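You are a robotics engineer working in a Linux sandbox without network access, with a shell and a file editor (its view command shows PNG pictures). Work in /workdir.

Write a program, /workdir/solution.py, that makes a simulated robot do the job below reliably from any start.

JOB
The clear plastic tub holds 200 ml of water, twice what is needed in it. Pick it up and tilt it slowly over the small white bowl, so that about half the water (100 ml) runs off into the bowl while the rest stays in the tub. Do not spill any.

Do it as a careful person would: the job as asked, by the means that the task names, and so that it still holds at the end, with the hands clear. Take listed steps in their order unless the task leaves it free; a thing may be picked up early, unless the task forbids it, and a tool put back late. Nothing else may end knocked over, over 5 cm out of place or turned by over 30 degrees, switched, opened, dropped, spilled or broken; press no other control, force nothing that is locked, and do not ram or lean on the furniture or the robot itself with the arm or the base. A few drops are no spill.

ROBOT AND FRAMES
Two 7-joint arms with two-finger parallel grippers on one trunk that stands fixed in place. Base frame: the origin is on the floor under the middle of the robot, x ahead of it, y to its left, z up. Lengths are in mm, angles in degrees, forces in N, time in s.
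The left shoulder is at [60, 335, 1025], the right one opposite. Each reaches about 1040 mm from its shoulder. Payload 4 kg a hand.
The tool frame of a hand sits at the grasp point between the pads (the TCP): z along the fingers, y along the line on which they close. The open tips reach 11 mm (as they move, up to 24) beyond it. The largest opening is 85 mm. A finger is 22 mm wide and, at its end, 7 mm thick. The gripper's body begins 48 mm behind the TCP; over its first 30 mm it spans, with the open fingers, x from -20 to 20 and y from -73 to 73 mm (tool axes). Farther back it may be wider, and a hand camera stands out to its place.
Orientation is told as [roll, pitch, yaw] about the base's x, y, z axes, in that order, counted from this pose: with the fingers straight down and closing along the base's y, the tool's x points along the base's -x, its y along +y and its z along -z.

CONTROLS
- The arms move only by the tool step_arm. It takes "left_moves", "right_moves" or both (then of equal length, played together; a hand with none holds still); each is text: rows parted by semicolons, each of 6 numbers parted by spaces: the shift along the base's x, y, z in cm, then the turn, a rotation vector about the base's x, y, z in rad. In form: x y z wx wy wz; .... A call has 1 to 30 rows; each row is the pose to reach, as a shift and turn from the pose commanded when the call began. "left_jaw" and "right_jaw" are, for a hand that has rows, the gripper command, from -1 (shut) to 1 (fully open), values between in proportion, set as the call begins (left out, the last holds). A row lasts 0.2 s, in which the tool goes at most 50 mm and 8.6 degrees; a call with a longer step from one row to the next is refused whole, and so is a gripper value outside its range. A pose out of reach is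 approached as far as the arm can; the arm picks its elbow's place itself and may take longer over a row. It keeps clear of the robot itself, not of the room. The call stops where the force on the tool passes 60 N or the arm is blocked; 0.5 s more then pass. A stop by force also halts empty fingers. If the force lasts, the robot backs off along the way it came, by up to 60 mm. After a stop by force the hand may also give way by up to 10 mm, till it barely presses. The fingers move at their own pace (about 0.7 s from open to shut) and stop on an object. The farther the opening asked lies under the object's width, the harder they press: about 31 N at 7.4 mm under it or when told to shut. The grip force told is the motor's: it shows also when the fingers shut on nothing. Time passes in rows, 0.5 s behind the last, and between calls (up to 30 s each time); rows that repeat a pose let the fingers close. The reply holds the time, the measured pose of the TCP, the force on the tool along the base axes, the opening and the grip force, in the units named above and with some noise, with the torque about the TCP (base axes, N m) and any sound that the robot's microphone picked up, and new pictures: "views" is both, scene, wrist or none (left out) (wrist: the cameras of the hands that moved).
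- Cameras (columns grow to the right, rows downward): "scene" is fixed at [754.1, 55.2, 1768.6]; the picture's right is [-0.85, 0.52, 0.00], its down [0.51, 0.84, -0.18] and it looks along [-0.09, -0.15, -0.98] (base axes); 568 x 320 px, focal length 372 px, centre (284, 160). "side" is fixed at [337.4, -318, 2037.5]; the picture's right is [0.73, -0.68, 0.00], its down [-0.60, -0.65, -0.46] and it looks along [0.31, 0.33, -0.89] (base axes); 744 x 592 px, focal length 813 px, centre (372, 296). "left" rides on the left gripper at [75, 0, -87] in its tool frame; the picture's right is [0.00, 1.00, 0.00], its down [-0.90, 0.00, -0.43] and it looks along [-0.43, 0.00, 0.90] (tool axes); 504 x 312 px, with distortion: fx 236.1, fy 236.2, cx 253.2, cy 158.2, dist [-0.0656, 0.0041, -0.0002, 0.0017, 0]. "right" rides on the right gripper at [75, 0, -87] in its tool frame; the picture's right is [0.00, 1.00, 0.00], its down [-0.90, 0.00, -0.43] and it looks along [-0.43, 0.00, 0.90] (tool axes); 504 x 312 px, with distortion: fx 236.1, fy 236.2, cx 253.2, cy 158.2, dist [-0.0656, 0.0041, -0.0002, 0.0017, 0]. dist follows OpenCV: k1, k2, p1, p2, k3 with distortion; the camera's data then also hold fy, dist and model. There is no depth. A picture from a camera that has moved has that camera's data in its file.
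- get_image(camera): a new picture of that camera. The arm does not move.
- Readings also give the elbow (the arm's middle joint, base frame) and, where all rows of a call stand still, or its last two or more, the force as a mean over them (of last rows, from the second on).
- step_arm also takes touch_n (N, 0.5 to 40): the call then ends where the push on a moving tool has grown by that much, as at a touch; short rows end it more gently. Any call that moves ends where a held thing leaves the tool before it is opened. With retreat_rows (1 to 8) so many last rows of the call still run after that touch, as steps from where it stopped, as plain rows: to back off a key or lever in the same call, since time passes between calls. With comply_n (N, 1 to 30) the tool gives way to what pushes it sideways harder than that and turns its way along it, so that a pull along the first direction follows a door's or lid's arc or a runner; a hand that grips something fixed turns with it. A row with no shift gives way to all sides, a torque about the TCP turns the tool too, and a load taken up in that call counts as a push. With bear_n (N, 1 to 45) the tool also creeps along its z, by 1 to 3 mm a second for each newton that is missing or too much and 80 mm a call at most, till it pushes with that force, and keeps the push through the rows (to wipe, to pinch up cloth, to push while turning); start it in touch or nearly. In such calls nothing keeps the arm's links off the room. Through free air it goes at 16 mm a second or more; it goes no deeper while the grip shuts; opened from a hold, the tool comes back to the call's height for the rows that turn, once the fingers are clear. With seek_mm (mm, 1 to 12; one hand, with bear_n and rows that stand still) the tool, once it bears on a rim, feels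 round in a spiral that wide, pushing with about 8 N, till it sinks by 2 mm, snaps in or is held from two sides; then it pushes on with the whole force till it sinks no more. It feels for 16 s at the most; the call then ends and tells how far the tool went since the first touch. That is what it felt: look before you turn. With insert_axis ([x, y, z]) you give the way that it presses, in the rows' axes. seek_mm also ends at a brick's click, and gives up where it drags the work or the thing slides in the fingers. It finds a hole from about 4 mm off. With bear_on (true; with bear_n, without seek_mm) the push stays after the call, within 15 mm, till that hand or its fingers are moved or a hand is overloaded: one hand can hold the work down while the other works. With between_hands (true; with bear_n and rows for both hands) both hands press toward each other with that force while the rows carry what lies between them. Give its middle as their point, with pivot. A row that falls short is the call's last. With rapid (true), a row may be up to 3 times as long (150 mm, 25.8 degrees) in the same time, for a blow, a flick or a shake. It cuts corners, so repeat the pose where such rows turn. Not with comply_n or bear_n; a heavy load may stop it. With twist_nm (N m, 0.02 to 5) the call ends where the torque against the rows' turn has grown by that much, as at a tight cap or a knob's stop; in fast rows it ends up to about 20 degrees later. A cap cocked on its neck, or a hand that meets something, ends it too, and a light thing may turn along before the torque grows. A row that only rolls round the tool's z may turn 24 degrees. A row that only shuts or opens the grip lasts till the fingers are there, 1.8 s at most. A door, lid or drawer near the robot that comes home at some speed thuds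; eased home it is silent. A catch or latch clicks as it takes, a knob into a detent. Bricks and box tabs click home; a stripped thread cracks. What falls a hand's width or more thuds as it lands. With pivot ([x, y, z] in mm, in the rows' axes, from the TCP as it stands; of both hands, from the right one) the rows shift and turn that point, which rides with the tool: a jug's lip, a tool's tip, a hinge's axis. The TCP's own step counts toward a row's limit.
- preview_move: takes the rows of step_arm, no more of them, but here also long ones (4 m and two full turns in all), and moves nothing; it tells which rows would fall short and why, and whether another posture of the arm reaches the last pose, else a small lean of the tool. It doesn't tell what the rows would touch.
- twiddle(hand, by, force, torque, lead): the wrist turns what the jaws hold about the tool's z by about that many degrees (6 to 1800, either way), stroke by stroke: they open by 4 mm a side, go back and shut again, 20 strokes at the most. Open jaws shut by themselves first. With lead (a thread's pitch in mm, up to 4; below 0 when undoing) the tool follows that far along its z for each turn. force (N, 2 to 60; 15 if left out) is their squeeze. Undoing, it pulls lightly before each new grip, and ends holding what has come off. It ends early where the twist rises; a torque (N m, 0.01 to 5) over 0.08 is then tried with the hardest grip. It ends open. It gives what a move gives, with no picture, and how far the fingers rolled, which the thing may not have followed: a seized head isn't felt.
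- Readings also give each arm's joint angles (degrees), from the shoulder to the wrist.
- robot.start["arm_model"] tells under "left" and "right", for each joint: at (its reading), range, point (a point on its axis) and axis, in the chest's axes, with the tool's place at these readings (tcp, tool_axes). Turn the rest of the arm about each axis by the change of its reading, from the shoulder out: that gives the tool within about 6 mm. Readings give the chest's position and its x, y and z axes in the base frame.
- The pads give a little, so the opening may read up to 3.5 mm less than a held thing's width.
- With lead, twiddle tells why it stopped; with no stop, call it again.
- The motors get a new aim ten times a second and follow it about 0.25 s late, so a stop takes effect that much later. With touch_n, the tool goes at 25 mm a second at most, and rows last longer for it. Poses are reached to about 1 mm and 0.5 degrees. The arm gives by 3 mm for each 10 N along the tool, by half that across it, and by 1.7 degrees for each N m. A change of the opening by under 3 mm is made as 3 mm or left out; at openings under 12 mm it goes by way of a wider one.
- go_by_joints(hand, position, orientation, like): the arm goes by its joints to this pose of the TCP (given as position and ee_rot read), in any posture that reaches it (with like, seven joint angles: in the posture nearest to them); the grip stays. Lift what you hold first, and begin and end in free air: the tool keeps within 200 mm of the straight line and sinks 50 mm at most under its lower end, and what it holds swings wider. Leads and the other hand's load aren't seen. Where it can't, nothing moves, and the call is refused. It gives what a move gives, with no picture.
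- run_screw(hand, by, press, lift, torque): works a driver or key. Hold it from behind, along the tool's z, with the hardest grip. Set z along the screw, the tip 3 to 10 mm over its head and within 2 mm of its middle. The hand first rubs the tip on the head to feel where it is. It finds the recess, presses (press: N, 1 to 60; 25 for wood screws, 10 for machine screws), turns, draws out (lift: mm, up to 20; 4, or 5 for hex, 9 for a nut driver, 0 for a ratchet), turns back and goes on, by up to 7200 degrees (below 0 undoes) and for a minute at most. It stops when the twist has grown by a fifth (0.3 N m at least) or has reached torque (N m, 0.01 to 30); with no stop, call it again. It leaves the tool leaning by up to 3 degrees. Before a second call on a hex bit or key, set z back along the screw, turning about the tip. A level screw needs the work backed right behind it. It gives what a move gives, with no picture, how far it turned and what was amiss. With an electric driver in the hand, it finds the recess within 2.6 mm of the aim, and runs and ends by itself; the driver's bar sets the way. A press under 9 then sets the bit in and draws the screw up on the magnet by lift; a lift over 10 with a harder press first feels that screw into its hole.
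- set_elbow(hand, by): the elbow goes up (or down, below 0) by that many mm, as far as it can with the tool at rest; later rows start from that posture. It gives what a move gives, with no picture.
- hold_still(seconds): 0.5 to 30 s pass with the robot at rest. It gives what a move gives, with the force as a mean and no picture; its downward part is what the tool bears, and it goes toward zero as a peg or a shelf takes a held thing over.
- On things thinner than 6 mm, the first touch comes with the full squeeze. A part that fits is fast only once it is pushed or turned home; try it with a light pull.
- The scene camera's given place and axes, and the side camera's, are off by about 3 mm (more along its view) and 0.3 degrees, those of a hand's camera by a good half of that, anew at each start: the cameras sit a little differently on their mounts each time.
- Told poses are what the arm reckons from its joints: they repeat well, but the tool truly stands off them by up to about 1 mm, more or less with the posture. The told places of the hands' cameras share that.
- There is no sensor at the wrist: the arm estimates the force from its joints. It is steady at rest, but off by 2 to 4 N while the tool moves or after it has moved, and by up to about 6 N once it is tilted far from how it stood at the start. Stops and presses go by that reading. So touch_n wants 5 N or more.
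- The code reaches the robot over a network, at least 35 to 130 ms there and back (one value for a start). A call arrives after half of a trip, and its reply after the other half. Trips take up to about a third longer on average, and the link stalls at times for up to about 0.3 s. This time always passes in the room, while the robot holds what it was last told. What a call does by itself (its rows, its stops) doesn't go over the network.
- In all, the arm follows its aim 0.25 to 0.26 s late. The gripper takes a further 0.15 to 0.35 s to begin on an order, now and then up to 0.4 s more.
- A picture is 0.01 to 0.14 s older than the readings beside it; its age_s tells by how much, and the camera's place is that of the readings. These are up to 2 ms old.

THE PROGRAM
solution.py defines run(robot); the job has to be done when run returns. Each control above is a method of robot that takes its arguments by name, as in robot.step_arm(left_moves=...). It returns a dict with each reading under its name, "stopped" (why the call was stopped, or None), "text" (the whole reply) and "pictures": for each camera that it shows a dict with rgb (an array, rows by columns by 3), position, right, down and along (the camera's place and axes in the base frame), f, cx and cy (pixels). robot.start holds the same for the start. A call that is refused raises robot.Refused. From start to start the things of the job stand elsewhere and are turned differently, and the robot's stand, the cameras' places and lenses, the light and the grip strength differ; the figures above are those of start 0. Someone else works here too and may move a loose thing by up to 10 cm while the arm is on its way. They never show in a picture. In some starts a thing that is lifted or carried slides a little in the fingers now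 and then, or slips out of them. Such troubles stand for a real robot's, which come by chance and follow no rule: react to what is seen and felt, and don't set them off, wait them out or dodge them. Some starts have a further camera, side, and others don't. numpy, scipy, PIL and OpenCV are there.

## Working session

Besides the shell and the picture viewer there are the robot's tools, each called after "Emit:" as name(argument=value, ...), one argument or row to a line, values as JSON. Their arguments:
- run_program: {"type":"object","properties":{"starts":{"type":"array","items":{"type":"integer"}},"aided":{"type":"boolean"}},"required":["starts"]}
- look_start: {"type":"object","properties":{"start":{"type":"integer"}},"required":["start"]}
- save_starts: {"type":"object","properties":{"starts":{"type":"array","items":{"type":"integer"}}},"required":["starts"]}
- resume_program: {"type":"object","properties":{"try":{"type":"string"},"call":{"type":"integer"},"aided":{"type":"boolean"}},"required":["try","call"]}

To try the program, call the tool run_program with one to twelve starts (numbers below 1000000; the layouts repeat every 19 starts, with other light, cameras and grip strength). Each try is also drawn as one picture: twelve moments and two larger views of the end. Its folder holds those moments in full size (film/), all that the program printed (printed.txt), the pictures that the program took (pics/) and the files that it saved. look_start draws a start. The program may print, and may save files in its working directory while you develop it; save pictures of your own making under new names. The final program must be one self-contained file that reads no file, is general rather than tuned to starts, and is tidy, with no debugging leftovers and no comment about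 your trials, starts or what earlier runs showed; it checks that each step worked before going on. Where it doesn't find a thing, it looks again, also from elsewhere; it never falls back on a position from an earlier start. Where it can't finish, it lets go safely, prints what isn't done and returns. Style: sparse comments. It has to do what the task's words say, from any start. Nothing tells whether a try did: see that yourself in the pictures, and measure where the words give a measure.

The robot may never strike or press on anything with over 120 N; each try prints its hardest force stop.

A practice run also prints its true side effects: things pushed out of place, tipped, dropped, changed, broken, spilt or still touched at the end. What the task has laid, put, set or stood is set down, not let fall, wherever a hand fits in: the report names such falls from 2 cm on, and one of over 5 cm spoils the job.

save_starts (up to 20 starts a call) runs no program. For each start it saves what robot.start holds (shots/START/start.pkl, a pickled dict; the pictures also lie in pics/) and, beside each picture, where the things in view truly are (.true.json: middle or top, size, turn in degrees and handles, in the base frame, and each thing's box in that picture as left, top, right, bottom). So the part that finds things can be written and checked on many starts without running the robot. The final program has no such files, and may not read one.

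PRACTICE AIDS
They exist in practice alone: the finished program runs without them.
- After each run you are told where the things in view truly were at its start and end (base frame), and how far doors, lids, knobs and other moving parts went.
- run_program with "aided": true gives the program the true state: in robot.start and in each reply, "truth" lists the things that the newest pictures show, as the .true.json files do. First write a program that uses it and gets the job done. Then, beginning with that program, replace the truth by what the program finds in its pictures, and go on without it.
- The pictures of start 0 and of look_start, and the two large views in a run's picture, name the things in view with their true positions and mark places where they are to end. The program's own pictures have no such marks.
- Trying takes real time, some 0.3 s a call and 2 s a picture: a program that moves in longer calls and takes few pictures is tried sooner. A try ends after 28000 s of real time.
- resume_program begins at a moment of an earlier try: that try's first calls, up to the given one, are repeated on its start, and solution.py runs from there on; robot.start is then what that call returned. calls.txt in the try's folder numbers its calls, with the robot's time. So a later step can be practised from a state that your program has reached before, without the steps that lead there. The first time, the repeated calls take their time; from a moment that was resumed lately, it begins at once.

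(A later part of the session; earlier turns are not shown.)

View /workdir/work/v18.png

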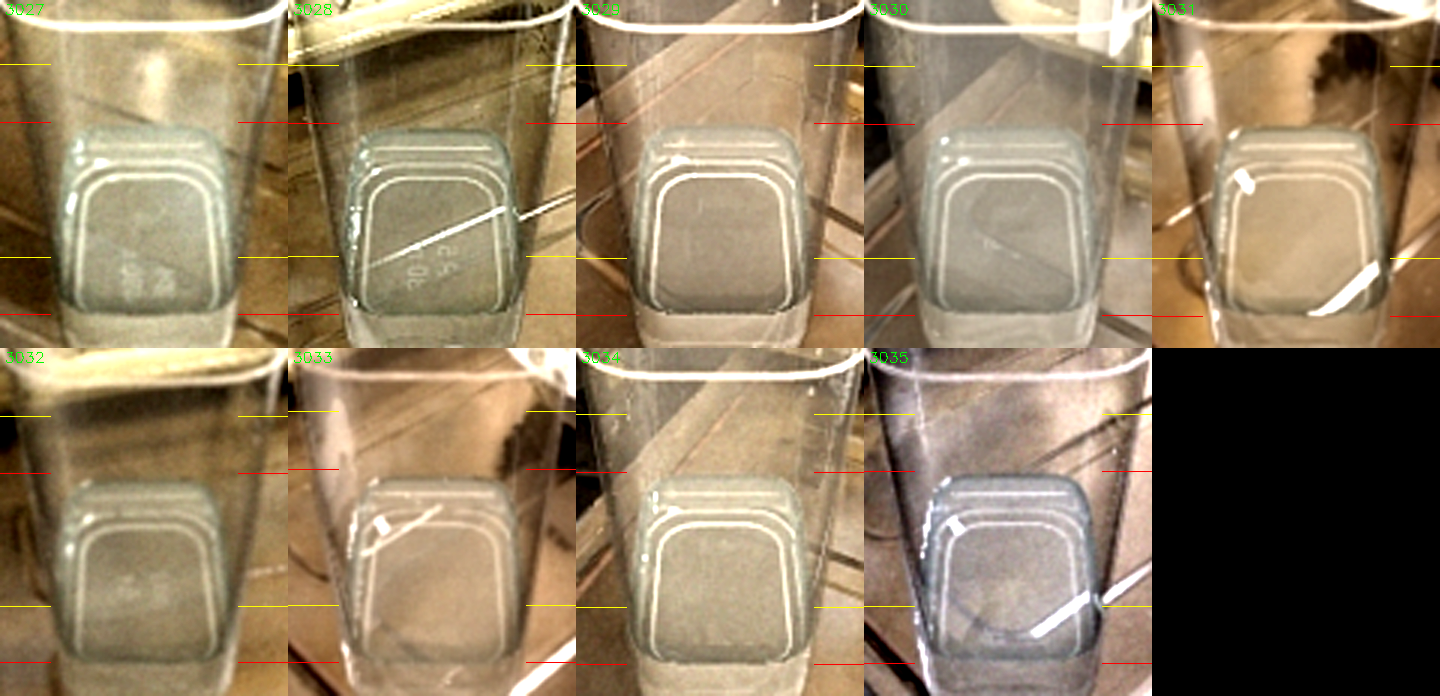

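View /workdir/work/b18.png

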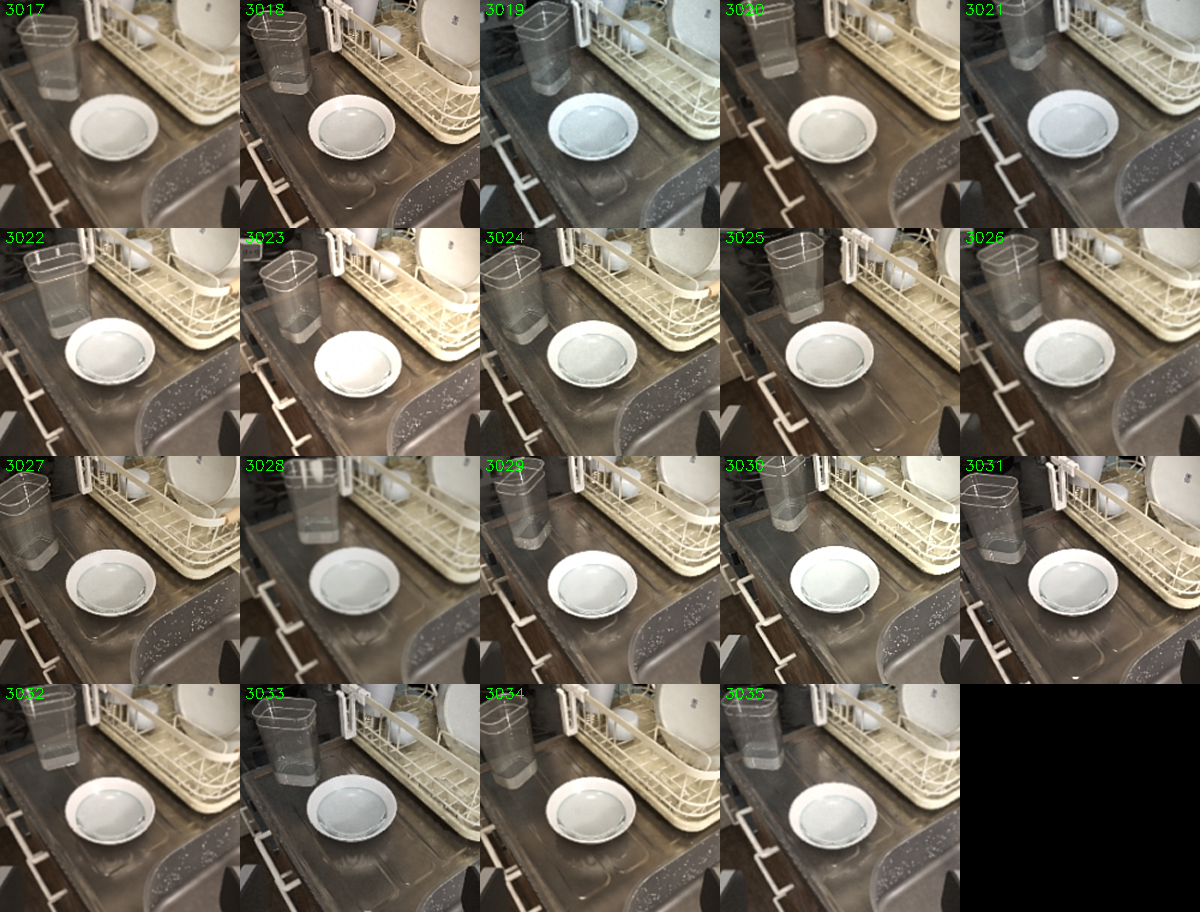

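```bash
cd /workdir && md5sum solution.py runs/017_start3017/solution.py runs/018_start3035/solution.py && wc -l solution.py && grep -n "open(\|pickle\|truth\|print(\|imwrite" solution.py; grep -n "#" solution.py | grep -v -- "----" | cut -c1-150
```

```text
fedf9e47b7d49b8c428ab1adebde525f  solution.py
fedf9e47b7d49b8c428ab1adebde525f  runs/017_start3017/solution.py
fedf9e47b7d49b8c428ab1adebde525f  runs/018_start3035/solution.py
772 solution.py
772:    print(f"{verdict}. About {job.at_first - job.water:.0f} ml were poured and {job.water:.0f} ml are in the tub.")
14:TUB_LINES = ((TUB_HEIGHT, 44.5, 30.3, 18.3), (117.5, 42.8, 29.2, 17.6))  # height, half length, half width, corner
224:    # The height is left somewhat free, as the camera may sit off its told place along its view.
251:        # Below the line, the far wall is more cyan and the near wall is brighter.
262:LIP_HEAD = 3.7  # surface tension holds the water this far above the lip
263:CORNER = 30.0  # the tub tilts about a line this far off its length, so that one corner leads
393:BOWL_FOUND, TUB_FOUND, TUB_CLOSE_BY, TUB_IN_HAND = 0.35, 0.35, 0.22, 0.15  # least scores
398:UPRIGHT = 1, 1, 1.2, 0, 0, 1.5  # how freely a fit shifts and turns the tub
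423:        self.tub = None  # where the tub stands, or stood when it was picked up
424:        self.held = None  # the tub's frame in the tool's, while it is gripped
426:        self.surplus = 0.0  # how much more a pour left in the tub than was reckoned
428:        self.misses = 0  # after each look that finds nothing, the next is from elsewhere and a little less strict
625:            # The tub can slide and swing between the pads but hardly gives sideways, so that part is averaged.
```

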